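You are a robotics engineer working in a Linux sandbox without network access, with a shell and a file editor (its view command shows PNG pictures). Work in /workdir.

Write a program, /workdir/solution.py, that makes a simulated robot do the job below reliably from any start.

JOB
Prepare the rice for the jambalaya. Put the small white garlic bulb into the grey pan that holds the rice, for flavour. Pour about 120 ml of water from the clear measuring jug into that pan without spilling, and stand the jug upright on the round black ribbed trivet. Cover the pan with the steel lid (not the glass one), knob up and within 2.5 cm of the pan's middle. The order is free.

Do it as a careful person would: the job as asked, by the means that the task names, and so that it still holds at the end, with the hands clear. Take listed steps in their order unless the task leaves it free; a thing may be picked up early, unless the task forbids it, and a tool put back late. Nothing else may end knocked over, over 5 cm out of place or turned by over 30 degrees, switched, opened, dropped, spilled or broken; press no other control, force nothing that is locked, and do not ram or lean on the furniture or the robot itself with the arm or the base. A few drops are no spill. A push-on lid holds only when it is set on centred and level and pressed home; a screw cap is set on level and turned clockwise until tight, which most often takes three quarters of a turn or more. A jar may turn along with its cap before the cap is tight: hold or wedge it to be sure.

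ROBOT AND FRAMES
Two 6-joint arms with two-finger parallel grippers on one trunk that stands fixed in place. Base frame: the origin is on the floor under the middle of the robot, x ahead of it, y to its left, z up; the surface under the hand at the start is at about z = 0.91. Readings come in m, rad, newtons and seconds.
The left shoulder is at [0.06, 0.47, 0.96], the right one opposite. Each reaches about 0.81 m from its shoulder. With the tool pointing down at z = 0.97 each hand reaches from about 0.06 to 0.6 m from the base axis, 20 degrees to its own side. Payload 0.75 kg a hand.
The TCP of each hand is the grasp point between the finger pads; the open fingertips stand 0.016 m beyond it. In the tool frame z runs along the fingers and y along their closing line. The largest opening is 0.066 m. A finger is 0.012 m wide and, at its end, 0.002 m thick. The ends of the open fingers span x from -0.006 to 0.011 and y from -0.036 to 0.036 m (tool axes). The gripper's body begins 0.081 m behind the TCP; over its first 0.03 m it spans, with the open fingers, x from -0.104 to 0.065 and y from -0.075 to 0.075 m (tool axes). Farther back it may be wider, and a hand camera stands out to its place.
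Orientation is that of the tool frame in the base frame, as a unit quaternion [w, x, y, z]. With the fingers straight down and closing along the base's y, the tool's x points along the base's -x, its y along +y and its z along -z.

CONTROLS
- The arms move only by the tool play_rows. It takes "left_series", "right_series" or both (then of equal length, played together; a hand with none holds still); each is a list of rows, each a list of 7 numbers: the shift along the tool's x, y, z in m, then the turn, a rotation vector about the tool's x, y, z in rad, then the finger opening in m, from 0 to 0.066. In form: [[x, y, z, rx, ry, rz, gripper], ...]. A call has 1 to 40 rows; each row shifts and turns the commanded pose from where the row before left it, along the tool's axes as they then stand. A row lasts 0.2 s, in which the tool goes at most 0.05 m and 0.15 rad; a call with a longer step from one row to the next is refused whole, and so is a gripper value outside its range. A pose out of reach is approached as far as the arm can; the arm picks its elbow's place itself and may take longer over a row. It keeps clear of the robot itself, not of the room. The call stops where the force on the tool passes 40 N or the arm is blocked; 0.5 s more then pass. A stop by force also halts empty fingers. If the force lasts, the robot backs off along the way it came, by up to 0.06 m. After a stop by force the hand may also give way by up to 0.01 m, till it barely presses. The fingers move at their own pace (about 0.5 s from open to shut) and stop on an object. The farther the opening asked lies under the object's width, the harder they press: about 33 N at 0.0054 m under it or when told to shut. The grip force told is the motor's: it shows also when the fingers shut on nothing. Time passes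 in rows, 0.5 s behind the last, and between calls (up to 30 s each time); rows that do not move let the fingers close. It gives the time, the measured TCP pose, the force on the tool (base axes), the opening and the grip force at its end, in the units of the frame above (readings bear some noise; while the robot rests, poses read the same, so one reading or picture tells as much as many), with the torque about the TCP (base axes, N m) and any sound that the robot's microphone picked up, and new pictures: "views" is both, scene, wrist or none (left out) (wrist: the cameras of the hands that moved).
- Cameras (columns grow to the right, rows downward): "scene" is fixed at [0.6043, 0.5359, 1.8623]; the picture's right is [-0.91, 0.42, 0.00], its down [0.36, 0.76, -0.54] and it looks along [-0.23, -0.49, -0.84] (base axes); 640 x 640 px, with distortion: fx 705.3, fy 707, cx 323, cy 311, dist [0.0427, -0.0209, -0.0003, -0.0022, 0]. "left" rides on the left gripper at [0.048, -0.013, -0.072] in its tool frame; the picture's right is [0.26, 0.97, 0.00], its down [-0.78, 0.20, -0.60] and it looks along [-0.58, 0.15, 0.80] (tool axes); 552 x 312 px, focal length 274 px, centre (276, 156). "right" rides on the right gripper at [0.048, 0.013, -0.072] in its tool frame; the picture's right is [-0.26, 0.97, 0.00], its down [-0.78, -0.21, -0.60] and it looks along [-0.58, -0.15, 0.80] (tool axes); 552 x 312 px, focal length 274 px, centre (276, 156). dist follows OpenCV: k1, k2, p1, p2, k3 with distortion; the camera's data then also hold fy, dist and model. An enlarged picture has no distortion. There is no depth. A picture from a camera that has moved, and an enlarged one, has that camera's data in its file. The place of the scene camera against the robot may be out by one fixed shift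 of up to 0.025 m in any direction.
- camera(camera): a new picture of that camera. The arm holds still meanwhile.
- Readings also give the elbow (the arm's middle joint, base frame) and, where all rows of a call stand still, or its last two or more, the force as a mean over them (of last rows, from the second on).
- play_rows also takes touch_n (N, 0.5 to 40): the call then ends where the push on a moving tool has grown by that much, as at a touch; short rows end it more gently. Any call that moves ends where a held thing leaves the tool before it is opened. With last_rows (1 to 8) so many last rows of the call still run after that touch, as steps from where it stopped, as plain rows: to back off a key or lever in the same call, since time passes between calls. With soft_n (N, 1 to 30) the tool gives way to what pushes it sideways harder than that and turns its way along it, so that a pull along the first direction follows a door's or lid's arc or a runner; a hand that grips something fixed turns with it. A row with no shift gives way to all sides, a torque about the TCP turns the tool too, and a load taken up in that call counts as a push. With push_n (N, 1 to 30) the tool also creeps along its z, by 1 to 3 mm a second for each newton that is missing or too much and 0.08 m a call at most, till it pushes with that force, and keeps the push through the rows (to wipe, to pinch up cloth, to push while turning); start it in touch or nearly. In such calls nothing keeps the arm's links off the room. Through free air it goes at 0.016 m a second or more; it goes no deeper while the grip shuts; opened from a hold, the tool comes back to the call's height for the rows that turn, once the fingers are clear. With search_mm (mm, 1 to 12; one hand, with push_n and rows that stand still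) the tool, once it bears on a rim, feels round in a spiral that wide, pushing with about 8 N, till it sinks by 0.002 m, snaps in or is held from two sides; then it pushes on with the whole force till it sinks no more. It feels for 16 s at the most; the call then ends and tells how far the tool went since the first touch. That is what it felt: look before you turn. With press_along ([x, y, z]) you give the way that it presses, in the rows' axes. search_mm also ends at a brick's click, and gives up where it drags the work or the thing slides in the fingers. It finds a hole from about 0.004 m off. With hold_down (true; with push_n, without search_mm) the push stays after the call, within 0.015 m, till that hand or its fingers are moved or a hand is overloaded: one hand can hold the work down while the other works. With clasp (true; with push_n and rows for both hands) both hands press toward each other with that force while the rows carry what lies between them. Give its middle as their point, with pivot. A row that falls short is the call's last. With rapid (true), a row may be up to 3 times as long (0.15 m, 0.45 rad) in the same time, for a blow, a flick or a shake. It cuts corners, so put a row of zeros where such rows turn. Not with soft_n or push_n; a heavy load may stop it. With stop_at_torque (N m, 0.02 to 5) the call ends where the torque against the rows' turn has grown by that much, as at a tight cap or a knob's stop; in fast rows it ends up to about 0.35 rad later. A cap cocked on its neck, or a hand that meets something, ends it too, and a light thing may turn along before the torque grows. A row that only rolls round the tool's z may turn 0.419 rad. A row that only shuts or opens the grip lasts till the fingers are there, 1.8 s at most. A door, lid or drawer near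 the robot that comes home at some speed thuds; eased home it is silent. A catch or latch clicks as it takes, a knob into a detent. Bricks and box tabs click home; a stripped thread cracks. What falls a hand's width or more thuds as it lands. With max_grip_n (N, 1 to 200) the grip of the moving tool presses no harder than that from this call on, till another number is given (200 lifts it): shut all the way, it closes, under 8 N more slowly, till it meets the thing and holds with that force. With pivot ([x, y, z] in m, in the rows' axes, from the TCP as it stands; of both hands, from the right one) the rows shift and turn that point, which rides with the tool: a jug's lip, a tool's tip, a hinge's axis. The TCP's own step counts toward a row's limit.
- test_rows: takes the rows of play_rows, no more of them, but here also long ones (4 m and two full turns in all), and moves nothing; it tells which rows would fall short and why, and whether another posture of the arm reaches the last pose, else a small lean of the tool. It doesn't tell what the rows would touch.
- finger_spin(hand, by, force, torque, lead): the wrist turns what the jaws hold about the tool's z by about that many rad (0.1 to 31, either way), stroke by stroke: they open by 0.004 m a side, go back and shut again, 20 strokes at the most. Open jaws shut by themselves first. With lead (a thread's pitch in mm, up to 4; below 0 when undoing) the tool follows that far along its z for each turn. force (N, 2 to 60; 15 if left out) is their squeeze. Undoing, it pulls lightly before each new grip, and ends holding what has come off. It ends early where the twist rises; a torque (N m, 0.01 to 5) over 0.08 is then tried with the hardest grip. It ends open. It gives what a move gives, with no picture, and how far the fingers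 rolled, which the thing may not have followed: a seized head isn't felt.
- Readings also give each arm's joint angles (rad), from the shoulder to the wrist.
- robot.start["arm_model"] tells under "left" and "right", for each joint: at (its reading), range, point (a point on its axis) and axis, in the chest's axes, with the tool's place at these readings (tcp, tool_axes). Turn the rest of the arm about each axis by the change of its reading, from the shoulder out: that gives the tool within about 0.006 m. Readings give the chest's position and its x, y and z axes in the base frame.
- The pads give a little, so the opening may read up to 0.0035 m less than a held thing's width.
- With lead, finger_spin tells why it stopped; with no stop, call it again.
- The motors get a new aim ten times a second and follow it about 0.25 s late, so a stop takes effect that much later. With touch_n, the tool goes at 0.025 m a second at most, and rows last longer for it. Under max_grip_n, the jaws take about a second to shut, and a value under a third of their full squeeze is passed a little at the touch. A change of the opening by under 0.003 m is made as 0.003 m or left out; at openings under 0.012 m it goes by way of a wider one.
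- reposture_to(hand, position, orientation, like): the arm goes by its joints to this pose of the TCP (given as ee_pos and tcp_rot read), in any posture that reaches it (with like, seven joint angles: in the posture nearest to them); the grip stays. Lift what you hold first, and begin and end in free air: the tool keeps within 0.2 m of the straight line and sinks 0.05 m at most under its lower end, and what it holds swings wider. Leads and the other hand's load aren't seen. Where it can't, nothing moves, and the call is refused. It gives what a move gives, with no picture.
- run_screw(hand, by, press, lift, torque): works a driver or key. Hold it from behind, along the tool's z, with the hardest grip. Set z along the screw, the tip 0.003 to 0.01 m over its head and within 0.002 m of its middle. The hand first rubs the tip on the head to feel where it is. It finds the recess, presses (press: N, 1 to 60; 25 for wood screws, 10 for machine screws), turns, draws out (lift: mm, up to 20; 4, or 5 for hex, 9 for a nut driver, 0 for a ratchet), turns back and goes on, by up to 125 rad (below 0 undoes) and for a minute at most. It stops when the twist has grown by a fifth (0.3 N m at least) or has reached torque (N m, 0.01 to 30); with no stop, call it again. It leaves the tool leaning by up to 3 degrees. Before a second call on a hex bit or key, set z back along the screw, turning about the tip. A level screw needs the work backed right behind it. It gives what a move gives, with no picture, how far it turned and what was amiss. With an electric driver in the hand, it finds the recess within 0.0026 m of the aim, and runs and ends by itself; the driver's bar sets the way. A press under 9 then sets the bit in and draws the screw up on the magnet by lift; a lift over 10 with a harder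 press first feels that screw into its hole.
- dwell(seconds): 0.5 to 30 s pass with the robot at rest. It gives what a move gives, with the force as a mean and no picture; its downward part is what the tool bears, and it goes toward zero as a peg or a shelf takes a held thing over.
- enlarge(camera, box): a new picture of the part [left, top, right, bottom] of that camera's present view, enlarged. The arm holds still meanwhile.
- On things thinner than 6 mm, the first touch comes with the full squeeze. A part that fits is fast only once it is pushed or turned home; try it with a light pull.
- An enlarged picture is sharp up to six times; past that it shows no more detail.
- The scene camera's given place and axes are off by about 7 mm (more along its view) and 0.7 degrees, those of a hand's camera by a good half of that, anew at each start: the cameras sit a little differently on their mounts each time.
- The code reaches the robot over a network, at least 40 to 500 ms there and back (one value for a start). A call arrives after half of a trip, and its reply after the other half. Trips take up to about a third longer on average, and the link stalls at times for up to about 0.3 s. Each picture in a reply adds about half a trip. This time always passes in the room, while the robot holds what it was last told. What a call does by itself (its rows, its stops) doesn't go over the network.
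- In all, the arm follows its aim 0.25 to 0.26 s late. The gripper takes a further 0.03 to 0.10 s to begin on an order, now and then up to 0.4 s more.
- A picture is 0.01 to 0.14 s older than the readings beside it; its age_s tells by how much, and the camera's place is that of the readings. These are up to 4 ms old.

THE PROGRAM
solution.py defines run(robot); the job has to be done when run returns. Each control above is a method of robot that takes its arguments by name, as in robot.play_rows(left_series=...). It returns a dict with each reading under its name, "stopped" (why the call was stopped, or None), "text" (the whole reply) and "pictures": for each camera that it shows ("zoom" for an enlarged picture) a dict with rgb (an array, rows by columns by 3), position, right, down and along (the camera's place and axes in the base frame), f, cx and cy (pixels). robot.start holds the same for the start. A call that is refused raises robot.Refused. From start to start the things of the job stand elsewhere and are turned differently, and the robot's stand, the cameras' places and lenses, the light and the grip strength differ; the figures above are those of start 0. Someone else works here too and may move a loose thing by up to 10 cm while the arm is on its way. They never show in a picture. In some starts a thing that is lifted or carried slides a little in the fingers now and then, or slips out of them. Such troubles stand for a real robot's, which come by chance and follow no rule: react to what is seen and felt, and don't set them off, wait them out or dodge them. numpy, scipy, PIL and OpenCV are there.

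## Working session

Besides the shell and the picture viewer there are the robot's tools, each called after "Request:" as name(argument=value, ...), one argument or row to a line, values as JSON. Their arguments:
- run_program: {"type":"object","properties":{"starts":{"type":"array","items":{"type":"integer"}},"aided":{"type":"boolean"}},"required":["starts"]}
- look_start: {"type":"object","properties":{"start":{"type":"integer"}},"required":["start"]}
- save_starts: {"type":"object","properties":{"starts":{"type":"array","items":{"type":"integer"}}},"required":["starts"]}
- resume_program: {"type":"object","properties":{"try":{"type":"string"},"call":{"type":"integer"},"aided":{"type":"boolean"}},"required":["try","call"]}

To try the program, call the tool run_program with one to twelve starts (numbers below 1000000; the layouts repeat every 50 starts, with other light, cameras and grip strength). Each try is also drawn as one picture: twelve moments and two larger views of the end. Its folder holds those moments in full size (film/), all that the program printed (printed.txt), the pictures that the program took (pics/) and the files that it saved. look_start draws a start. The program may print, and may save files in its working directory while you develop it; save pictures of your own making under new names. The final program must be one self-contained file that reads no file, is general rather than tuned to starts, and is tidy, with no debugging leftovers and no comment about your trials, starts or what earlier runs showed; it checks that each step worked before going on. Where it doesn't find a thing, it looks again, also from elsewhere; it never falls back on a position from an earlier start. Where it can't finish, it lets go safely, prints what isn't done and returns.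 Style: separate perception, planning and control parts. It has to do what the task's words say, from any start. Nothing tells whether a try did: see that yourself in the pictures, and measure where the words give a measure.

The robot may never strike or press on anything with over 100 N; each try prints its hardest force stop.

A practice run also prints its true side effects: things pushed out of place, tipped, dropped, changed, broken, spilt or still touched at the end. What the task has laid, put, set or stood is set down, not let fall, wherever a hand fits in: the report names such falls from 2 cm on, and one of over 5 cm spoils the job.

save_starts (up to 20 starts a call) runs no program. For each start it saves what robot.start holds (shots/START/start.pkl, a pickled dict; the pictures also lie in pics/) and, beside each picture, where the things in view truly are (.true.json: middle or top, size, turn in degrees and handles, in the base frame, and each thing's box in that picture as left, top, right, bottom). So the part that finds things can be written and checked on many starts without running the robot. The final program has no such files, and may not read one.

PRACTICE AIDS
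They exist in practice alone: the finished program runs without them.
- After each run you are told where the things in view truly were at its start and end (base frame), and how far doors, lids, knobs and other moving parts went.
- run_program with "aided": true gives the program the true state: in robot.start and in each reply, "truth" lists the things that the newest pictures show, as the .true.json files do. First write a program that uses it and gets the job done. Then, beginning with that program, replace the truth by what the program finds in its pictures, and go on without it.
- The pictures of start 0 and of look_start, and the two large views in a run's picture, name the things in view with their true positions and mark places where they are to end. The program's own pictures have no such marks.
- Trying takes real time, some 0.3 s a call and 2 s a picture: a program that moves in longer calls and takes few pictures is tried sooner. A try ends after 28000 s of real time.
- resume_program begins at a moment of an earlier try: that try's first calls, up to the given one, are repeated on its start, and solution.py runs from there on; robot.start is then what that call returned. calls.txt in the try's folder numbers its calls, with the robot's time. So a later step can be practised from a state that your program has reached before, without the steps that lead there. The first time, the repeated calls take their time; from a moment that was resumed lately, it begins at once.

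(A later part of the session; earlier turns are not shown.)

```bash
cd /workdir; ls; wc -l src/*; cat src/p0_head.py src/p5_plan.py
```

```text
build.sh
dev
pics
runs
shots
solution.py
src
start0
tab.py
tab2.py
  106 src/p0_head.py
  206 src/p1_engine.py
  169 src/p2_shapes.py
  261 src/p3_find.py
  168 src/p4_world.py
  489 src/p5_plan.py
  251 src/p6_arm.py
  390 src/p7_job.py
 2040 total
"""Prepare the rice: water and garlic into the pan, jug onto the trivet, steel lid on the pan.

The file has four parts: perception (outline models fitted to pictures), planning (arm
kinematics and choice of poses), control (motion of one arm) and the job itself.
Lengths are in metres, angles in radians and volumes in millilitres.
"""
from dataclasses import dataclass
from functools import cached_property, lru_cache
from itertools import product

import cv2
import numpy as np
from scipy.spatial.transform import Rotation

COUNTER = 0.91
UP = np.array([0.0, 0.0, 1.0])
rad = np.radians


class Trouble(Exception):
    """The job cannot be carried on."""


class Setback(Trouble):
    """A step went wrong in a way that another attempt may mend."""


def unit(vector):
    return np.asarray(vector, float) / np.linalg.norm(vector)


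def turn(rotvec):
    return cv2.Rodrigues(np.asarray(rotvec, float))[0]


def rotvec_of(rotation):
    return Rotation.from_matrix(rotation).as_rotvec()


def yawed(angle):
    return turn(UP * angle)


def level_direction(angle):
    return np.array([np.cos(angle), np.sin(angle), 0.0])


def bearing(vector):
    return np.arctan2(vector[1], vector[0])


def wrapped(angle):
    return (angle + np.pi) % (2 * np.pi) - np.pi


def righting(rotation):
    """The least turn that stands a frame's z upright."""
    axis = np.cross(rotation[:, 2], UP)
    return turn(axis * np.arccos(np.clip(rotation[2, 2], -1, 1)) / max(np.linalg.norm(axis), 1e-9))


def level_distance(a, b):
    return np.hypot(a[0] - b[0], a[1] - b[1])


@dataclass(frozen=True)
class Pose:
    """A place and an orientation; calling it takes points from its frame to the outer one."""
    at: np.ndarray
    axes: np.ndarray

    def __call__(self, points):
        return np.asarray(points) @ self.axes.T + self.at

    def __matmul__(self, other):
        return Pose(self(other.at), self.axes @ other.axes)

    def inverse(self):
        return Pose(-self.axes.T @ self.at, self.axes.T)

    def shifted(self, shift):
        return Pose(self.at + shift, self.axes)

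    def advanced(self, distance):
        return self.shifted(self.axes[:, 2] * distance)

    def turned(self, rotation, pivot):
        return Pose(pivot + rotation @ (self.at - pivot), rotation @ self.axes)

    def towards(self, other, share):
        swing = rotvec_of(other.axes @ self.axes.T)
        return Pose(self.at + share * (other.at - self.at), turn(share * swing) @ self.axes)

    def gap_to(self, other):
        """Distance and angle to another pose."""
        return np.linalg.norm(other.at - self.at), np.linalg.norm(rotvec_of(other.axes @ self.axes.T))

    @property
    def yaw(self):
        return bearing(self.axes[:, 0])

    @property
    def tilt(self):
        return np.arccos(np.clip(self.axes[2, 2], -1, 1))




# ======================================================================================
# Planning: kinematics, clearance and the choice of poses
# ======================================================================================

UPPER_ARM, FOREARM, HAND_LENGTH, ELBOW_BEND = 0.3059, 0.3, 0.1997, 0.1965
JOINT_LOW = np.array([-2.96, -1.815, 0.035, -2.96, -1.83, -2.96])
JOINT_HIGH = np.array([2.96, 1.22, 3.1, 2.96, 2.199, 2.96])
EASY_REACH, FULL_REACH = 0.582, 0.601  # from shoulder to wrist
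TRAVEL_HEIGHT = COUNTER + 0.22  # of an empty hand
CARRY_HEIGHT = COUNTER + PAN_HEIGHT + 0.04  # of the underside of a carried thing
FULLY_OPEN = 0.066
WRIST_GIVE = rad(35)  # under the jug, for each metre of lever
HOVER = 0.04  # the height from which a thing is lowered
PAD = np.array([0.003, 0.0, 0.0])  # the middle between the finger pads, in the tool frame
AWKWARD = 3.0  # a plan that costs more is worth a detour
WATER_WANTED, TRIAL_POUR = 120, 65
LAST_NOD = rad(9)  # the end of the jug's tilt, in which the water runs
SIDE_SIGN = {"left": 1, "right": -1}


def shoulder_of(side):
    return np.array([0.06, 0.47 * SIDE_SIGN[side], 0.96])


def tool_axes(heading, lean):
    """Fingers that close level, swung from straight down toward a heading."""
    return yawed(heading) @ np.diag([-1.0, 1.0, -1.0]) @ turn([0, -lean, 0])


def gripping(point, heading, lean, beyond=0.0, roll=0.0):
    """The tool pose that has its pads on a point, or some way beyond it."""
    axes = tool_axes(heading, lean) @ yawed(roll)
    return Pose(point - axes @ PAD, axes).advanced(beyond)


def parking_pose(side):
    return Pose(np.array([0.23, 0.58 * SIDE_SIGN[side], COUNTER + 0.27]), tool_axes(0.0, 0.0))


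def joint_angles(side, places, axes):
    """Joint angles for many tool poses, with the wrist bent forward, and the wrist's place from the shoulder."""
    wrist = places - axes[:, :, 2] * HAND_LENGTH - shoulder_of(side)
    span = np.clip(np.linalg.norm(wrist, axis=1), 0.05, UPPER_ARM + FOREARM - 1e-6)
    swing = np.arctan2(wrist[:, 1], wrist[:, 0])
    lift = (np.arctan2(np.hypot(wrist[:, 0], wrist[:, 1]), wrist[:, 2]) - ELBOW_BEND
            - np.arccos((UPPER_ARM ** 2 + span ** 2 - FOREARM ** 2) / (2 * UPPER_ARM * span)))
    elbow = np.pi + ELBOW_BEND - np.arccos((UPPER_ARM ** 2 + FOREARM ** 2 - span ** 2) / (2 * UPPER_ARM * FOREARM))
    rest = Rotation.from_euler("ZY", np.column_stack([swing, lift + elbow])).inv().as_matrix() @ axes
    roll, spin = np.arctan2(rest[:, 1, 2], rest[:, 0, 2]), np.arctan2(rest[:, 2, 1], -rest[:, 2, 0])
    pitch, mirror = np.arccos(np.clip(rest[:, 2, 2], -1, 1)), -SIDE_SIGN[side]
    return np.column_stack([mirror * swing, lift, elbow, mirror * roll, pitch, mirror * spin]), wrist


def joints_of(side, poses):
    return joint_angles(side, np.array([pose.at for pose in poses]), np.array([pose.axes for pose in poses]))[0]


def wrist_reach(lift, elbow):
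    """How far the wrist lies out from the shoulder and above it."""
    upper, fore = lift + ELBOW_BEND, lift + elbow
    return UPPER_ARM * np.sin(upper) + FOREARM * np.sin(fore), UPPER_ARM * np.cos(upper) + FOREARM * np.cos(fore)


def with_arm_at(side, pose, lift, elbow):
    """A tool pose shifted so that shoulder and elbow stand at these angles."""
    out, up = wrist_reach(lift, elbow)
    swing = bearing(pose.advanced(-HAND_LENGTH).at - shoulder_of(side))
    return Pose(shoulder_of(side) + out * level_direction(swing) + up * UP, pose.axes).advanced(HAND_LENGTH)


def tool_poses(side, joints):
    """The tool poses for many sets of joint angles, with the elbow kept from straightening out."""
    swing, lift, elbow, roll, pitch, spin = (joints * [-SIDE_SIGN[side], 1, 1, -SIDE_SIGN[side], 1, -SIDE_SIGN[side]]).T
    excess = np.maximum(ELBOW_BEND + 0.1 - elbow, 0)
    lift, elbow = lift - excess / 2, elbow + excess
    out, up = wrist_reach(lift, elbow)
    axes = (Rotation.from_euler("ZY", np.column_stack([swing, lift + elbow]))
            * Rotation.from_euler("ZYZ", np.column_stack([roll, pitch, spin]))).as_matrix()
    wrist = np.column_stack([out * np.cos(swing), out * np.sin(swing), up]) + shoulder_of(side)
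    return [Pose(at, each).advanced(HAND_LENGTH) for at, each in zip(wrist, axes)]


def in_steps(route, distance, angle):
    """Places and axes along a route of poses, no farther apart than a distance and an angle."""
    places, axes = [route[0].at[None]], [route[0].axes[None]]
    for a, b in zip(route, route[1:]):
        swing = rotvec_of(b.axes @ a.axes.T)
        count = int(max(np.linalg.norm(b.at - a.at) / distance, np.linalg.norm(swing) / angle)) + 1
        shares = np.arange(1, count + 1)[:, None] / count
        places.append(a.at + shares * (b.at - a.at))
        axes.append(Rotation.from_rotvec(shares * swing).as_matrix() @ a.axes)
    return np.concatenate(places), np.concatenate(axes)


def penalty(value, fine, fatal):
    """Nothing while a value is fine, up to 1 as it nears the fatal one, and infinite beyond."""
    share = (value - fine) / (fatal - fine)
    return np.inf if share > 1 else max(share, 0.0) ** 2


@lru_cache(maxsize=None)
def hand_points(opening):
    """Points along all edges of the hand's blocks."""
    edges = []
    for front, back in hand_blocks(opening):
        edges += [*zip(front, back), *zip(front, np.roll(front, 1, axis=0)), *zip(back, np.roll(back, 1, axis=0))]
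    return np.concatenate([line(a, b, int(np.linalg.norm(b - a) / 0.012) + 2) for a, b in edges])


def clearance(points, obstacles):
    """The least distance from some points to upright cylinders and tubes on the counter."""
    least = np.inf
    for obstacle in obstacles:
        radial = np.hypot(points[..., 0] - obstacle.x, points[..., 1] - obstacle.y)
        beside = np.maximum(radial - obstacle.radius, obstacle.hollow - radial)
        above = points[..., 2] - COUNTER - obstacle.top
        gaps = np.hypot(np.maximum(beside, 0), np.maximum(above, 0)) + np.minimum(np.maximum(beside, above), 0)
        least = min(least, gaps.min())
    return least


@dataclass(frozen=True)
class Grip:
    """A way to hold a thing."""
    shape: Shape
    opening: float  # of the fingers when they are clear of it
    thinnest: float  # the least width of a hold; the jug's wall is too thin to be felt


AROUND_GARLIC, BY_KNOB = Grip(GARLIC, FULLY_OPEN, 0.03), Grip(LID, FULLY_OPEN, 0.015)
BY_HANDLE, BY_RIM = Grip(JUG, 0.031, 0.003), Grip(JUG, 0.036, -np.inf)


@dataclass
class Load:
    """A thing in the fingers."""
    grip: Grip
    held_at: np.ndarray  # the TCP in the thing's frame
    axes: np.ndarray  # the thing's axes in the tool frame

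    @classmethod
    def taken(cls, grip, thing, tool):
        """The jug turns in the grip till its handle lies flat on the pads, and its weight bends the wrist."""
        if grip is BY_HANDLE:
            thing = thing.turned(yawed(wrapped(2 * (bearing(tool.axes[:, 1]) - thing.yaw)) / 2), tool.at)
        if grip.shape is JUG:
            thing = thing.turned(turn(WRIST_GIVE * np.cross(UP, thing.at - tool.advanced(-0.1).at)), tool.at)
        return cls(grip, thing.inverse()(tool.at), tool.axes.T @ thing.axes)

    @property
    def shape(self):
        return self.grip.shape

    @property
    def opening(self):
        return self.grip.opening

    @property
    def in_tool(self):
        return Pose(-self.axes @ self.held_at, self.axes)

    def tool_for(self, thing):
        return thing @ self.in_tool.inverse()


@dataclass
class Plan:
    cost: float
    route: list  # tool poses; the last is the goal
    grip: Grip = None  # that is to be taken at the goal


def cheapest(plans):
    return min(plans, key=lambda plan: plan.cost)


def pouring_pose(pan, heading, tilt):
    """The jug, tilted about its lip, which comes in over the pan as the jug's belly lifts."""
    degrees = np.degrees(tilt)
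    back = np.interp(degrees, [0, 25, 45], [0.125, 0.08, 0.025])
    height = np.interp(degrees, [0, 25, 42, 60], [0.135, 0.125, 0.092, 0.065])
    axes = yawed(heading) @ turn([0, -tilt, 0])
    return Pose(pan.at + back * level_direction(heading) + UP * (PAN_HEIGHT + height) - axes @ JUG_LIP, axes)


def water_kept(tilt):
    """How much water the jug can hold at a tilt."""
    heights = np.linspace(JUG_FLOOR, JUG_HEIGHT, 200)
    radii = 0.0474 + 0.07 * heights
    chord = np.clip((-0.064 + (JUG_HEIGHT - heights) / np.tan(tilt)) / radii, -1, 1)
    areas = radii ** 2 * (np.arcsin(chord) + chord * np.sqrt(1 - chord ** 2) + np.pi / 2)
    return 1e6 * areas.mean() * (JUG_HEIGHT - JUG_FLOOR)


@lru_cache(maxsize=None)
def tilt_keeping(volume):
    tilts = rad(np.arange(85.0, 15.0, -0.5))
    return np.interp(volume, [water_kept(tilt) for tilt in tilts], tilts)


class Dosing:
    """Chooses the tilt for each round of pouring from what the rounds before it have given."""

    def __init__(self, volume):
        self.at_first = self.volume = volume
        self.last_tilt, self.tilt_error = None, None

    @property
    def poured(self):
        return self.at_first - self.volume

    @property
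    def missing(self):
        return WATER_WANTED - self.poured

    def note(self, volume):
        if self.last_tilt and self.volume - volume > 12:
            self.tilt_error = tilt_keeping(volume) - self.last_tilt
        elif self.last_tilt and self.tilt_error is not None:
            self.tilt_error = min(self.tilt_error, tilt_keeping(volume) - self.last_tilt)
        self.volume = volume

    def next_tilt(self):
        if self.tilt_error is not None:
            return tilt_keeping(self.volume - self.missing) - self.tilt_error
        if self.last_tilt:
            return self.last_tilt + rad(2.5)
        return tilt_keeping(self.volume - min(self.missing, TRIAL_POUR)) - rad(1)


class Planner:
    """Chooses routes for one arm among the things as they now stand."""

    def __init__(self, side, offset, twist, world, eye):
        self.side, self.offset, self.twist, self.world, self.eye = side, offset, twist, world, eye
        self.shoulder = shoulder_of(side) + offset

    def strain(self, places, axes):
        joints, wrist = joint_angles(self.side, places - self.offset, axes @ self.twist.T)
        jumps = np.abs(np.diff(joints, axis=0, prepend=joints[:1]))
        span = np.linalg.norm(wrist, axis=1).max()
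        return (penalty(span, EASY_REACH, FULL_REACH) + 0.3 * penalty(span, 0.52, FULL_REACH)
                + penalty(np.hypot(wrist[:, 0], wrist[:, 1]).min(), 0.18, 0.11)
                + penalty(np.minimum(joints - JOINT_LOW, JOINT_HIGH - joints).min(), 0.3, 0.05)
                + 2 * penalty(joints[:, 4].min(), 0.5, 0.15) + penalty(jumps.max(), 0.5, 1.0) + 0.015 * jumps.sum())

    def cost(self, route, opening, load=None, besides=None, room=0.035):
        """How awkward a route is for the arm, and how close it takes hand and load to other things."""
        places, axes = in_steps(route, 0.025, 0.12)
        cost = self.strain(places, axes)
        if cost == np.inf:
            return cost
        points = hand_points(opening)
        if load:
            points = np.concatenate([points, load.in_tool(load.shape.hull)])
        points = (points @ axes.transpose(0, 2, 1) + places[:, None]).astype(np.float32)
        obstacles = self.world.obstacles(besides=load.shape if load else besides)
        lowest = points[:, :len(hand_points(opening)), 2].min() - COUNTER
        return cost + 2 * penalty(clearance(points, obstacles), room, 0.002) + penalty(lowest, 0.008, 0.0)

    def heading_to(self, place):
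        return bearing(place - self.shoulder)

    def wrist_of(self, pose):
        return pose(-HAND_LENGTH * self.twist[2])

    def overreach(self, pose):
        """How much too far out the wrist lies for an easy reach."""
        wrist = self.wrist_of(pose) - self.shoulder
        return max(np.hypot(wrist[0], wrist[1]) - np.sqrt(max(EASY_REACH ** 2 - wrist[2] ** 2, 0.04)), 0.0)

    def raised(self, pose, rise):
        """A pose lifted, and drawn toward the shoulder as far as an easy reach needs."""
        pose = pose.shifted(UP * max(rise, 0.0))
        return pose.shifted(-self.overreach(pose) * level_direction(self.heading_to(self.wrist_of(pose))))

    def between(self, a, b):
        """Poses on the way from one to another that keep within an easy reach."""
        return [self.raised(a.towards(b, share), 0.0) for share in (0.25, 0.5, 0.75)]

    def leaning_for_reach(self, point, heading, roll, stretch):
        """The most upright tool pose at a point that the arm reaches with at most this much overreach."""
        poses = (gripping(point, heading, lean, roll=roll) for lean in rad(np.arange(0, 80, 1.5)))
        return next((pose for pose in poses if self.overreach(pose) <= stretch), gripping(point, heading, rad(80)))

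    def viewpoint(self, point, mount):
        """A pose from which the hand's camera looks down at a point."""
        axes = tool_axes(self.heading_to(point), rad(6))
        pose = Pose(point - axes @ (mount.at + 0.29 * mount.axes[:, 2]), axes)
        return self.raised(pose, TRAVEL_HEIGHT - pose.at[2])

    def travel(self, start, goal):
        """A route for the empty hand, over everything; it may turn the hand first or last."""
        up, over = (self.raised(pose, TRAVEL_HEIGHT - pose.at[2]) for pose in (start, goal))
        halfway = (up.at + over.at) / 2
        vias = [self.between(up, over)] + [[self.raised(Pose(halfway, tool_axes(self.heading_to(halfway) + rad(swing), rad(35))), 0)]
                       for swing in (-60, 0, 60)]
        routes = [[start, up, *via, over, goal] for via in vias]
        return cheapest(Plan(self.cost(route[1:], FULLY_OPEN, room=0.02), route) for route in routes)

    def lift(self, tool, load):
        rise = CARRY_HEIGHT - (tool @ load.in_tool)(load.shape.hull)[:, 2].min()
        return [tool, tool.shifted(UP * np.clip(rise, 0, 0.015)), self.raised(tool, rise)]

    def carry(self, start, goal, load):
        """A route with a load, which first goes up over the other things."""
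        *rising, up = self.lift(start, load)
        over = self.lift(goal, load)[-1]
        routes = [[up, *self.between(up, over), over, goal], [up, goal]]
        return cheapest(Plan(self.cost(route, load.opening, load), rising + route) for route in routes)

    def grasp_cost(self, grip, thing, approach):
        """The cost of the way in and of the lift, with the load that it gives."""
        load = Load.taken(grip, thing, approach[-1])
        cost = self.cost(approach, grip.opening, besides=grip.shape)
        return cost + self.cost(self.lift(approach[-1], load), grip.opening, load), load

    def best_grasp(self, start, grip, approaches, afterwards):
        """Of several (cost, approach) pairs, the one that best suits the way there and what follows."""
        rated = []
        for bias, approach in approaches:
            cost, load = self.grasp_cost(grip, self.world[grip.shape], approach)
            rated.append((bias + cost, approach, load))
        best = Plan(np.inf, [])
        for cost, approach, load in sorted(rated, key=lambda each: each[0]):
            if cost >= best.cost:
                break
            way = self.travel(start, approach[0])
            if cost + way.cost < best.cost:
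                later = afterwards(self.lift(approach[-1], load)[-1], load)
                best = cheapest([best, Plan(cost + way.cost + later, way.route[:-1] + approach, grip)])
        return best

    def approaches_from_above(self, point, leans, beyond):
        for lean in rad(leans):
            for swing in rad([0, -20, 20, -40, 40, -65, 65]):
                grasp = gripping(point, self.heading_to(point) + swing, lean, beyond(lean))
                yield 0.3 * lean + 0.1 * abs(swing), [grasp.advanced(-0.11), grasp.advanced(-0.04), grasp]

    @staticmethod
    def approaches_to_handle(jug, swings=(6, 11, 16), leans=(57, 63, 69, 76, 83)):
        """The fingers swoop in from the side, to close on the flat faces of the handle."""
        point = jug(handle_middle(0.096))
        for side, swing, lean in product((1, -1), rad(swings), rad(leans)):
            heading = jug.yaw + side * (np.pi / 2 + swing)
            grasp = gripping(point, heading, lean, 0.006)
            yield (abs(lean - rad(67)) + 3 * abs(swing - rad(11)),
                   [gripping(point, heading, lean - rad(28), -0.125), grasp.advanced(-0.045), grasp])

    @staticmethod
    def approaches_to_rim(jug):
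        """The fingers come down astride the jug's wall, clear of spout and handle."""
        for angle, side, lean in product(rad([55, 90, 125, -55, -90, -125]), (1, -1), rad([4, 25])):
            outward = level_direction(jug.yaw + angle)
            point = jug.at + 0.058 * outward + UP * (JUG_HEIGHT - 0.018)
            grasp = gripping(point, bearing(outward) + side * np.pi / 2, lean)
            grasp = grasp.turned(turn(0.067 * np.cross(UP, outward)), point)
            yield lean, [grasp.shifted(UP * 0.075), grasp.shifted(UP * 0.045), grasp]

    def garlic_grasp(self, start):
        waist = self.world[GARLIC](UP * GARLIC_WAIST)
        approaches = self.approaches_from_above(waist, [10, 25, 40, 55], lambda lean: -0.007)
        return self.best_grasp(start, AROUND_GARLIC, approaches, lambda tool, load: 0.0)

    def lid_grasp(self, start):
        """The fingers take the knob as deep as the lid's dome lets them."""
        knob, leans = self.world[LID](UP * KNOB_UNDERSIDE), [15, 25, 35, 43, 50, 56, 62, 68]
        approaches = self.approaches_from_above(knob, leans, lambda lean: 0.007 * np.sin(lean) ** 2)
        return self.best_grasp(start, BY_KNOB, approaches,
                               lambda tool, load: self.set_down(tool, load, self.world.lid_seat).cost)

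    def cost_of_watering(self, tool, load):
        pour = self.pour(tool, load)
        return pour.cost + self.set_down(pour.route[-1], load, self.world.jug_seat).cost

    def jug_grasp(self, start):
        """By the handle; or, if that is hard to get at, first by the rim, to stand the jug in a handier way."""
        jug = self.world[JUG]
        plan = self.best_grasp(start, BY_HANDLE, self.approaches_to_handle(jug), self.cost_of_watering)
        if plan.cost < AWKWARD:
            return plan
        stands = self.handy_stands(jug.at)
        by_rim = self.best_grasp(start, BY_RIM, self.approaches_to_rim(jug),
                                 lambda tool, load: 1.5 + self.restand(tool, load, stands).cost)
        return cheapest([plan, by_rim])

    def handy_stands(self, place):
        """Ways for the jug to stand, no nearer to the counter's edge than a place, and the cost of going on from them."""
        shifts = [np.zeros(3)] + [0.06 * level_direction(angle) for angle in rad([-90, -45, 0, 45, 90])]
        obstacles, rated = self.world.obstacles(besides=JUG), []
        for shift, heading in product(shifts, rad(np.arange(0, 360, 20))):
            jug = Pose(place + shift, yawed(heading))
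            if clearance(jug(JUG.hull), obstacles) > 0.03:
                for _, approach in self.approaches_to_handle(jug, [11], [67]):
                    cost, load = self.grasp_cost(BY_HANDLE, jug, approach)
                    rated.append((cost + 3 * np.linalg.norm(shift), jug, self.lift(approach[-1], load)[-1], load))
        rated = sorted((each for each in rated if each[0] < np.inf), key=lambda each: each[0])
        return [(cost + self.cost_of_watering(tool, load), jug) for cost, jug, tool, load in rated[:12]]

    def restand(self, start, load, stands):
        """The route that turns the jug, just above the counter, to the handiest of some stands."""
        held, plans = start @ load.in_tool, [Plan(np.inf, [start])]
        for cost, stand in stands:
            hover = stand.shifted(UP * HOVER)
            route = [start] + [load.tool_for(held.towards(hover, share)) for share in np.linspace(0.2, 1, 5)]
            plans.append(Plan(cost + self.cost(route, load.opening, load) + self.cost_of_leaving(route[-1], load), route))
        return cheapest(plans)

    def deepest_in_pan(self, spot, heading, roll):
        """The lowest pose over a spot in the pan at which the hand, even if a little off, misses the rim."""
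        play = np.array([[-0.004], [0.0], [0.004]]) * level_direction(heading)
        obstacles = self.world.obstacles(besides=GARLIC)
        for height in np.arange(PAN_FLOOR + GARLIC_WAIST + 0.007, PAN_HEIGHT + 0.02, 0.003):
            pose = self.leaning_for_reach(spot + UP * height, heading, roll, 0.016)
            if clearance(pose(hand_points(FULLY_OPEN)) + play[:, None], obstacles) > 0:
                break
        return pose

    def into_pan(self, start, load):
        """The route over the pan, and down to the lowest place that the hand can take the garlic to.

        Where the hand has to lean far, it goes deeper when it is rolled over by half a turn.
        """
        pan, up, plans = self.world[PAN], self.lift(start, load), []
        for roll, swing in rad([(0, 0), (0, 25), (0, -25), (180, 9), (180, -9), (180, 18), (180, -18)]):
            heading = self.heading_to(pan.at) + swing
            for aside in np.arange(-0.016, 0.025, 0.008):
                spot = pan.at + aside * level_direction(heading)
                bottom = self.deepest_in_pan(spot, heading, roll)
                entry = self.leaning_for_reach(spot + UP * (PAN_HEIGHT + 0.07), heading, roll, 0.005)
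                route = [*up, *self.between(up[-1], entry), entry, bottom]
                cost = self.cost(route[2:-1], FULLY_OPEN, load) + 100 * (bottom.at[2] - COUNTER)
                plans.append(Plan(cost + 5 * abs(aside) + 0.25 * start.gap_to(entry)[1], route))
        return cheapest(plans)

    def peek_at_pan(self, entry, mount):
        """A pose near the entry from which the hand's camera sees the rim all round the garlic."""
        sight = entry.axes @ mount.axes[:, 2]
        return self.raised(Pose(self.world[PAN](UP * PAN_HEIGHT) + sight * 0.06 / min(sight[2], -0.5), entry.axes), 0)

    def hidden_share(self, tool, thing, shape):
        """How much of a held thing the hand hides from the scene camera."""
        rays = thing(shape.hull) - self.eye
        hand = tool(hand_points(BY_HANDLE.opening)) - self.eye
        along = rays @ hand.T / np.linalg.norm(rays, axis=1)[:, None]
        aside = (hand ** 2).sum(axis=1) - along ** 2
        return ((aside < 0.018 ** 2) & (along < np.linalg.norm(rays, axis=1)[:, None])).any(axis=1).mean()

    def nodded(self, tool, load, heading, tilt):
        """The tool pose that gives the jug a tilt while the wrist stays where it is."""
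        pose = load.tool_for(pouring_pose(self.world[PAN], heading, tilt))
        return pose.shifted(self.wrist_of(tool) - self.wrist_of(pose))

    def tipping(self, load, heading, tilt):
        """Tool poses from the upright jug to where a last nod of the wrist alone brings it to a tilt."""
        poses = []
        for share in np.linspace(0, 1, 5):
            ahead = load.tool_for(pouring_pose(self.world[PAN], heading, share * tilt - share * LAST_NOD / 3))
            poses.append(self.nodded(ahead, load, heading, share * (tilt - LAST_NOD)))
        return poses

    def pour(self, start, load):
        """The route to the place beside the pan from which the jug is best tipped."""
        plans, tilt = [], tilt_keeping((self.world.water or 300) - WATER_WANTED) + rad(3)
        for heading in rad(np.arange(0, 360, 12)):
            sweep = self.tipping(load, heading, tilt)
            cost = self.cost(sweep + [self.nodded(sweep[-1], load, heading, tilt)], load.opening, load, room=0.012)
            if cost < np.inf:
                way, jug = self.carry(start, sweep[0], load), sweep[0] @ load.in_tool
                plans.append(Plan(cost + way.cost + self.hidden_share(sweep[0], jug, JUG), way.route))
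        return cheapest(plans + [Plan(np.inf, [start])])

    def cost_of_leaving(self, hover, load):
        """The cost of lowering a load from a hovering pose and drawing the hand back."""
        down = hover.shifted(-UP * HOVER)
        return self.cost([hover, down, down.advanced(-0.07)], load.opening, besides=load.shape, room=0.025)

    def set_down(self, start, load, seat):
        """The route to a pose just over a seat, with the thing turned so that the hand can leave."""
        plans = [Plan(np.inf, [start])]
        for heading in rad(np.arange(0, 360, 12)):
            hover = load.tool_for(Pose(seat + UP * HOVER, yawed(heading)))
            cost = self.cost_of_leaving(hover, load)
            if cost < np.inf:
                way = self.carry(start, hover, load)
                plans.append(Plan(cost + way.cost, way.route))
        return cheapest(plans)
```

```bash
cd /workdir; cat src/p6_arm.py
```

```text
# ======================================================================================
# Control: one arm
# ======================================================================================

ROW_TIME, MOST_ROWS, ROW_SHIFT, ROW_TURN = 0.2, 40, 0.048, 0.145
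BRISK, STEADY, GENTLE = (0.16, 0.6), (0.1, 0.45), (0.035, 0.2)  # speeds of shift and of turn
# How far the joints trail their commands, turning backward and forward, and how a full jug adds to it.
FRICTION = np.array([[0.0, -0.036, -0.008, -0.003, -0.011, 0.0], [0.0, 0.0, 0.009, 0.005, 0.002, 0.0]])
JUG_SAG = np.array([0.0, -0.015, -0.007, 0.0, 0.0, 0.0])
NUDGE = np.array([0.002, 0.008, 0.004, 0.003, 0.003, 0.003])  # what a joint that sticks is given more
# With the elbow straighter than this, shoulder and elbow must not work against each other,
# or their friction adds up to what reads as a hard push.
STRETCHED, STRETCHED_WITH_JUG, WELL_BENT = 0.95, 1.3, 1.5


def eased(route, speed):
    """One pose for each row along a route, with a soft start and a soft end."""
    places, axes = in_steps(route, speed[0] * ROW_TIME / 4, speed[1] * ROW_TIME / 4)
    index, last, poses = 0, len(places) - 1, []
    while index < last:
        index += min(4, len(poses) + 1, max((last - index + 1) // 2, 1))
        poses.append(Pose(places[index], axes[index]))
    return poses


def strokes(side, route, stretched, sway):
    """A route cut into strokes in which shoulder and elbow of a stretched arm take turns.

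    The hand rises first and sinks afterwards, so it strays upward only, by a sway of the elbow at most.
    """
    done, ahead = [[route[0]]], list(route[1:])
    while ahead:
        a, b = done[-1][-1], ahead[0]
        begin, end = joints_of(side, [a, b])[:, 1:3]
        rise, sink = np.maximum([begin - end, end - begin], 0) @ [2, 1]
        tight = min(begin[1], end[1]) < stretched
        if tight and (min(rise, sink) > sway or a.gap_to(b)[0] > 0.06):
            ahead.insert(0, a.towards(b, 0.5))
        elif tight and min(rise, sink) > 0.004:
            top = with_arm_at(side, a.towards(b, rise / (rise + sink)), *np.minimum(begin, end))
            done[-1].append(top)
            done += [[top, b], [ahead.pop(0)]]
        else:
            done[-1].append(ahead.pop(0))
    return [stroke for stroke in done if len(stroke) > 1]


class Leads:
    """How far each joint's command has to be ahead of it; every move teaches this anew."""

    def __init__(self):
        self.edges, self.stretched = FRICTION.copy(), STRETCHED

    def bear_jug(self):
        self.edges, self.stretched = self.edges + JUG_SAG, max(self.stretched, STRETCHED_WITH_JUG)

    @staticmethod
    def weights(joints):
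        """The shoulder's friction grows with the reach that it bears."""
        return np.array([1, max(wrist_reach(joints[1], joints[2])[0], 0.25) / 0.45, 1, 1, 1, 1])

    def along(self, path, lead):
        """Commands for a path of joint angles, which begins with this lead, and the way each joint turns last.

        Shoulder and elbow of a stretched arm lean the same way, and change sides together in a short halt.
        """
        turning, slack, commands = np.zeros(6), path[0], []
        for before, joints in zip(path, path[1:]):
            beyond = joints - slack - np.clip(joints - slack, -0.0015, 0.0015)
            leaned, turning, slack = turning, np.where(beyond == 0, turning, np.sign(beyond)), slack + beyond
            tight = joints[2] < self.stretched and beyond[1:3].any()
            if tight:
                turning[1:3] = np.sign(beyond[1:3] @ [2, 1])
            wanted = np.where(turning > 0, self.edges[1], self.edges[0]) * self.weights(joints)
            change = (wanted - lead) * np.abs(turning)
            if tight and (turning != leaned)[1:3].any() and np.abs(change[1:3]).max() > 0.01:
                commands += [before + lead + change / 2, before + lead + change]
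                lead = lead + change
            else:
                lead = lead + np.clip(change, -0.03, 0.03)
            commands.append(joints + lead)
        return np.array(commands), turning

    def learn(self, path, turning, reached):
        """With the wrist nearly straight, roll and spin do the same, and only their sum tells anything."""
        error = wrapped(path[-1] - reached)
        doubtful = error[3] / (1 + (np.sin(reached[4]) / 0.3) ** 2)
        error = wrapped(error + doubtful * np.array([0, 0, 0, -1, 0, np.cos(reached[4])]))
        stuck = (np.abs(reached - path[0]) < 0.002) & (error * turning > 0.003)
        change = (0.8 * error + stuck * turning * NUDGE) / self.weights(reached)
        self.edges = np.clip(self.edges + change * [turning < 0, turning > 0], FRICTION - 0.045, FRICTION + 0.03)


class Arm:
    """Moves one hand by poses in the world.

    The motors' reading is off from the true pose by an offset and a twist, which sightings
    correct. The reading in turn trails the command, which the leads make up for.
    """

    def __init__(self, robot, side):
        self.robot, self.side = robot, side
        self.read(robot.start)
        self.command, self.opening, self.leads = self.reading, FULLY_OPEN, Leads()
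        self.offset, self.twist = np.zeros(3), np.eye(3)
        self.load, self.grip_width, self.offset_when_empty = None, 0.0, self.offset
        picture = robot.start["pictures"][side]
        self.reported_mount = self.reading.inverse() @ View.reported_camera(picture)
        self.mount = camera_mount(picture, self.reading, self.width)

    def read(self, reply):
        w, x, y, z = reply[f"{self.side}_tcp_rot"]
        self.reading = Pose(np.array(reply[f"{self.side}_ee_pos"]), Rotation.from_quat([x, y, z, w]).as_matrix())
        self.width = reply[f"{self.side}_gripper_width"]
        self.elbow = np.array(reply[f"{self.side}_elbow"])

    @property
    def tool(self):
        return Pose(self.reading.at + self.offset, self.reading.axes @ self.twist)

    @property
    def held(self):
        return self.tool @ self.load.in_tool

    def correct_to(self, tool):
        self.offset, self.twist = tool.at - self.reading.at, self.reading.axes.T @ tool.axes

    @property
    def joints(self):
        return joints_of(self.side, [self.reading])[0]

    def blocks(self):
        """Corners of the convex parts of hand and arm."""
        cube = 0.03 * np.array([[x, y, z] for x in (-1, 1) for y in (-1, 1) for z in (-1, 1)])
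        joints = [self.tool.advanced(-HAND_LENGTH).at, self.elbow + self.offset, shoulder_of(self.side) + self.offset]
        return ([self.tool(block.reshape(-1, 3)) for block in hand_blocks(self.width)]
                + [np.concatenate([a + cube, b + cube]) for a, b in zip(joints, joints[1:])])

    def view(self):
        """A new picture from the hand's camera, without the fingers and what they hold."""
        picture = self.robot.camera(camera=self.side)["pictures"][self.side]
        self.reading = View.reported_camera(picture) @ self.reported_mount.inverse()
        view = View(picture, self.tool @ self.mount)
        for side in (1, -1):
            view.hide(self.tool(np.concatenate([finger_corners(self.width, side, z) for z in (0.016, -0.045, -0.07)])))
        if self.load:
            view.hide(self.held(self.load.shape.hull))
        return view

    def rows_for(self, commands):
        rows = []
        for before, after in zip([self.command] + commands, commands):
            distance, angle = before.gap_to(after)
            count = int(max(distance / ROW_SHIFT, angle / ROW_TURN)) + 1
            for part in range(count):
                begin, end = (before.towards(after, share / count) for share in (part, part + 1))
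                step = begin.inverse() @ end
                rows.append(([*step.at.tolist(), *rotvec_of(step.axes).tolist(), self.opening], end))
        return rows

    def play(self, commands):
        """Send rows through these commanded poses; gives the reason if they were cut short."""
        rows = self.rows_for(commands)
        for first in range(0, len(rows), MOST_ROWS):
            series, ends = zip(*rows[first:first + MOST_ROWS])
            reply = self.robot.play_rows(**{f"{self.side}_series": list(series)})
            self.read(reply)
            hitch = reply["stopped"] or ("out of reach" if "is now the measured" in reply["text"] else None)
            self.command = self.reading if hitch else ends[-1]
            if self.load and self.width < min(0.4 * self.grip_width, self.load.grip.thinnest):
                raise Setback(f"the {self.forget_load().shape.name} slipped out of the fingers")
            if hitch:
                return hitch
        return None

    def follow(self, readings, learn):
        commanded, *path = joints_of(self.side, [self.command, self.reading] + readings)
        commands, turning = self.leads.along(path, commanded - path[0])
        hitch = self.play(tool_poses(self.side, commands))
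        if learn and not hitch:
            self.leads.learn(path, turning, self.joints)
        return hitch

    def move(self, route, speed, rest=1, learn=True):
        """Go along a route. A stop that the friction of a stretched arm may have set off is no reason to give up."""
        route = [Pose(pose.at - self.offset, pose.axes @ self.twist.T) for pose in route]
        for _ in range(4):
            route = [self.reading] + route
            parts = strokes(self.side, route, self.leads.stretched, 0.9 * speed[0])
            readings = [pose for stroke in parts for pose in eased(stroke, speed)]
            hitch = self.follow(readings + readings[-1:] * max(rest, 3 - len(readings)), learn)
            if not hitch:
                return
            if self.joints[2] > WELL_BENT:
                break
            self.leads.stretched = max(self.leads.stretched, self.joints[2] + 0.15)
            poses = eased(route, speed)
            gaps = [distance + 0.1 * angle for distance, angle in map(self.reading.gap_to, poses)]
            route = poses[int(np.argmin(gaps)) + 2:-1:3] + poses[-1:]
        raise Setback(f"the {self.side} arm did not get through: {hitch}")

    def settle(self, goal, tolerance):
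        for _ in range(3):
            distance, angle = self.tool.gap_to(goal)
            if distance < tolerance and angle < 10 * tolerance:
                return
            self.move([goal], GENTLE)

    def go(self, route, speed, tolerance):
        self.move(route, speed)
        self.settle(route[-1], tolerance)
        distance, angle = self.tool.gap_to(route[-1])
        if distance > 0.02 + tolerance or angle > rad(9):
            raise Setback(f"the {self.side} hand did not get where it was sent")

    def lower(self, goal):
        """Let the load down till something bears it, which shows as the hand stays behind; then rest it there."""
        self.move([goal.shifted(UP * 0.018)], (0.045, 0.25), learn=False)
        free = self.tool.at[2] - goal.at[2] - 0.018
        for depth in np.arange(0.004, 0.04, 0.007):
            self.move([goal.shifted(-UP * depth)], (0.02, 0.2), learn=False)
            if level_distance(self.tool.at, goal.at) > 0.025 or self.tool.gap_to(goal)[1] > rad(9):
                raise Setback(f"the {self.side} hand strayed on its way down")
            if self.tool.at[2] - goal.at[2] + depth - free > 0.005:
                unstrained = self.joints + 0.4 * FRICTION.sum(axis=0) * Leads.weights(self.joints)
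                at_rest, = tool_poses(self.side, unstrained[None])
                self.play([self.command.towards(at_rest, 0.5), at_rest])
                return
        raise Setback(f"nothing bears the {self.load.shape.name}")

    def set_fingers(self, opening):
        self.opening = opening
        self.play([self.command])

    def grip(self, load):
        self.set_fingers(0.0)
        if self.width < load.grip.thinnest:
            raise Setback(f"the fingers missed the {load.shape.name}")
        self.load, self.grip_width, self.offset_when_empty = load, self.width, self.offset

    def forget_load(self):
        load, self.load, self.offset, self.leads = self.load, None, self.offset_when_empty, Leads()
        self.opening = load.opening
        return load

    def release(self):
        self.forget_load()
        self.play([self.command])
        self.play([self.command] * 2)
```

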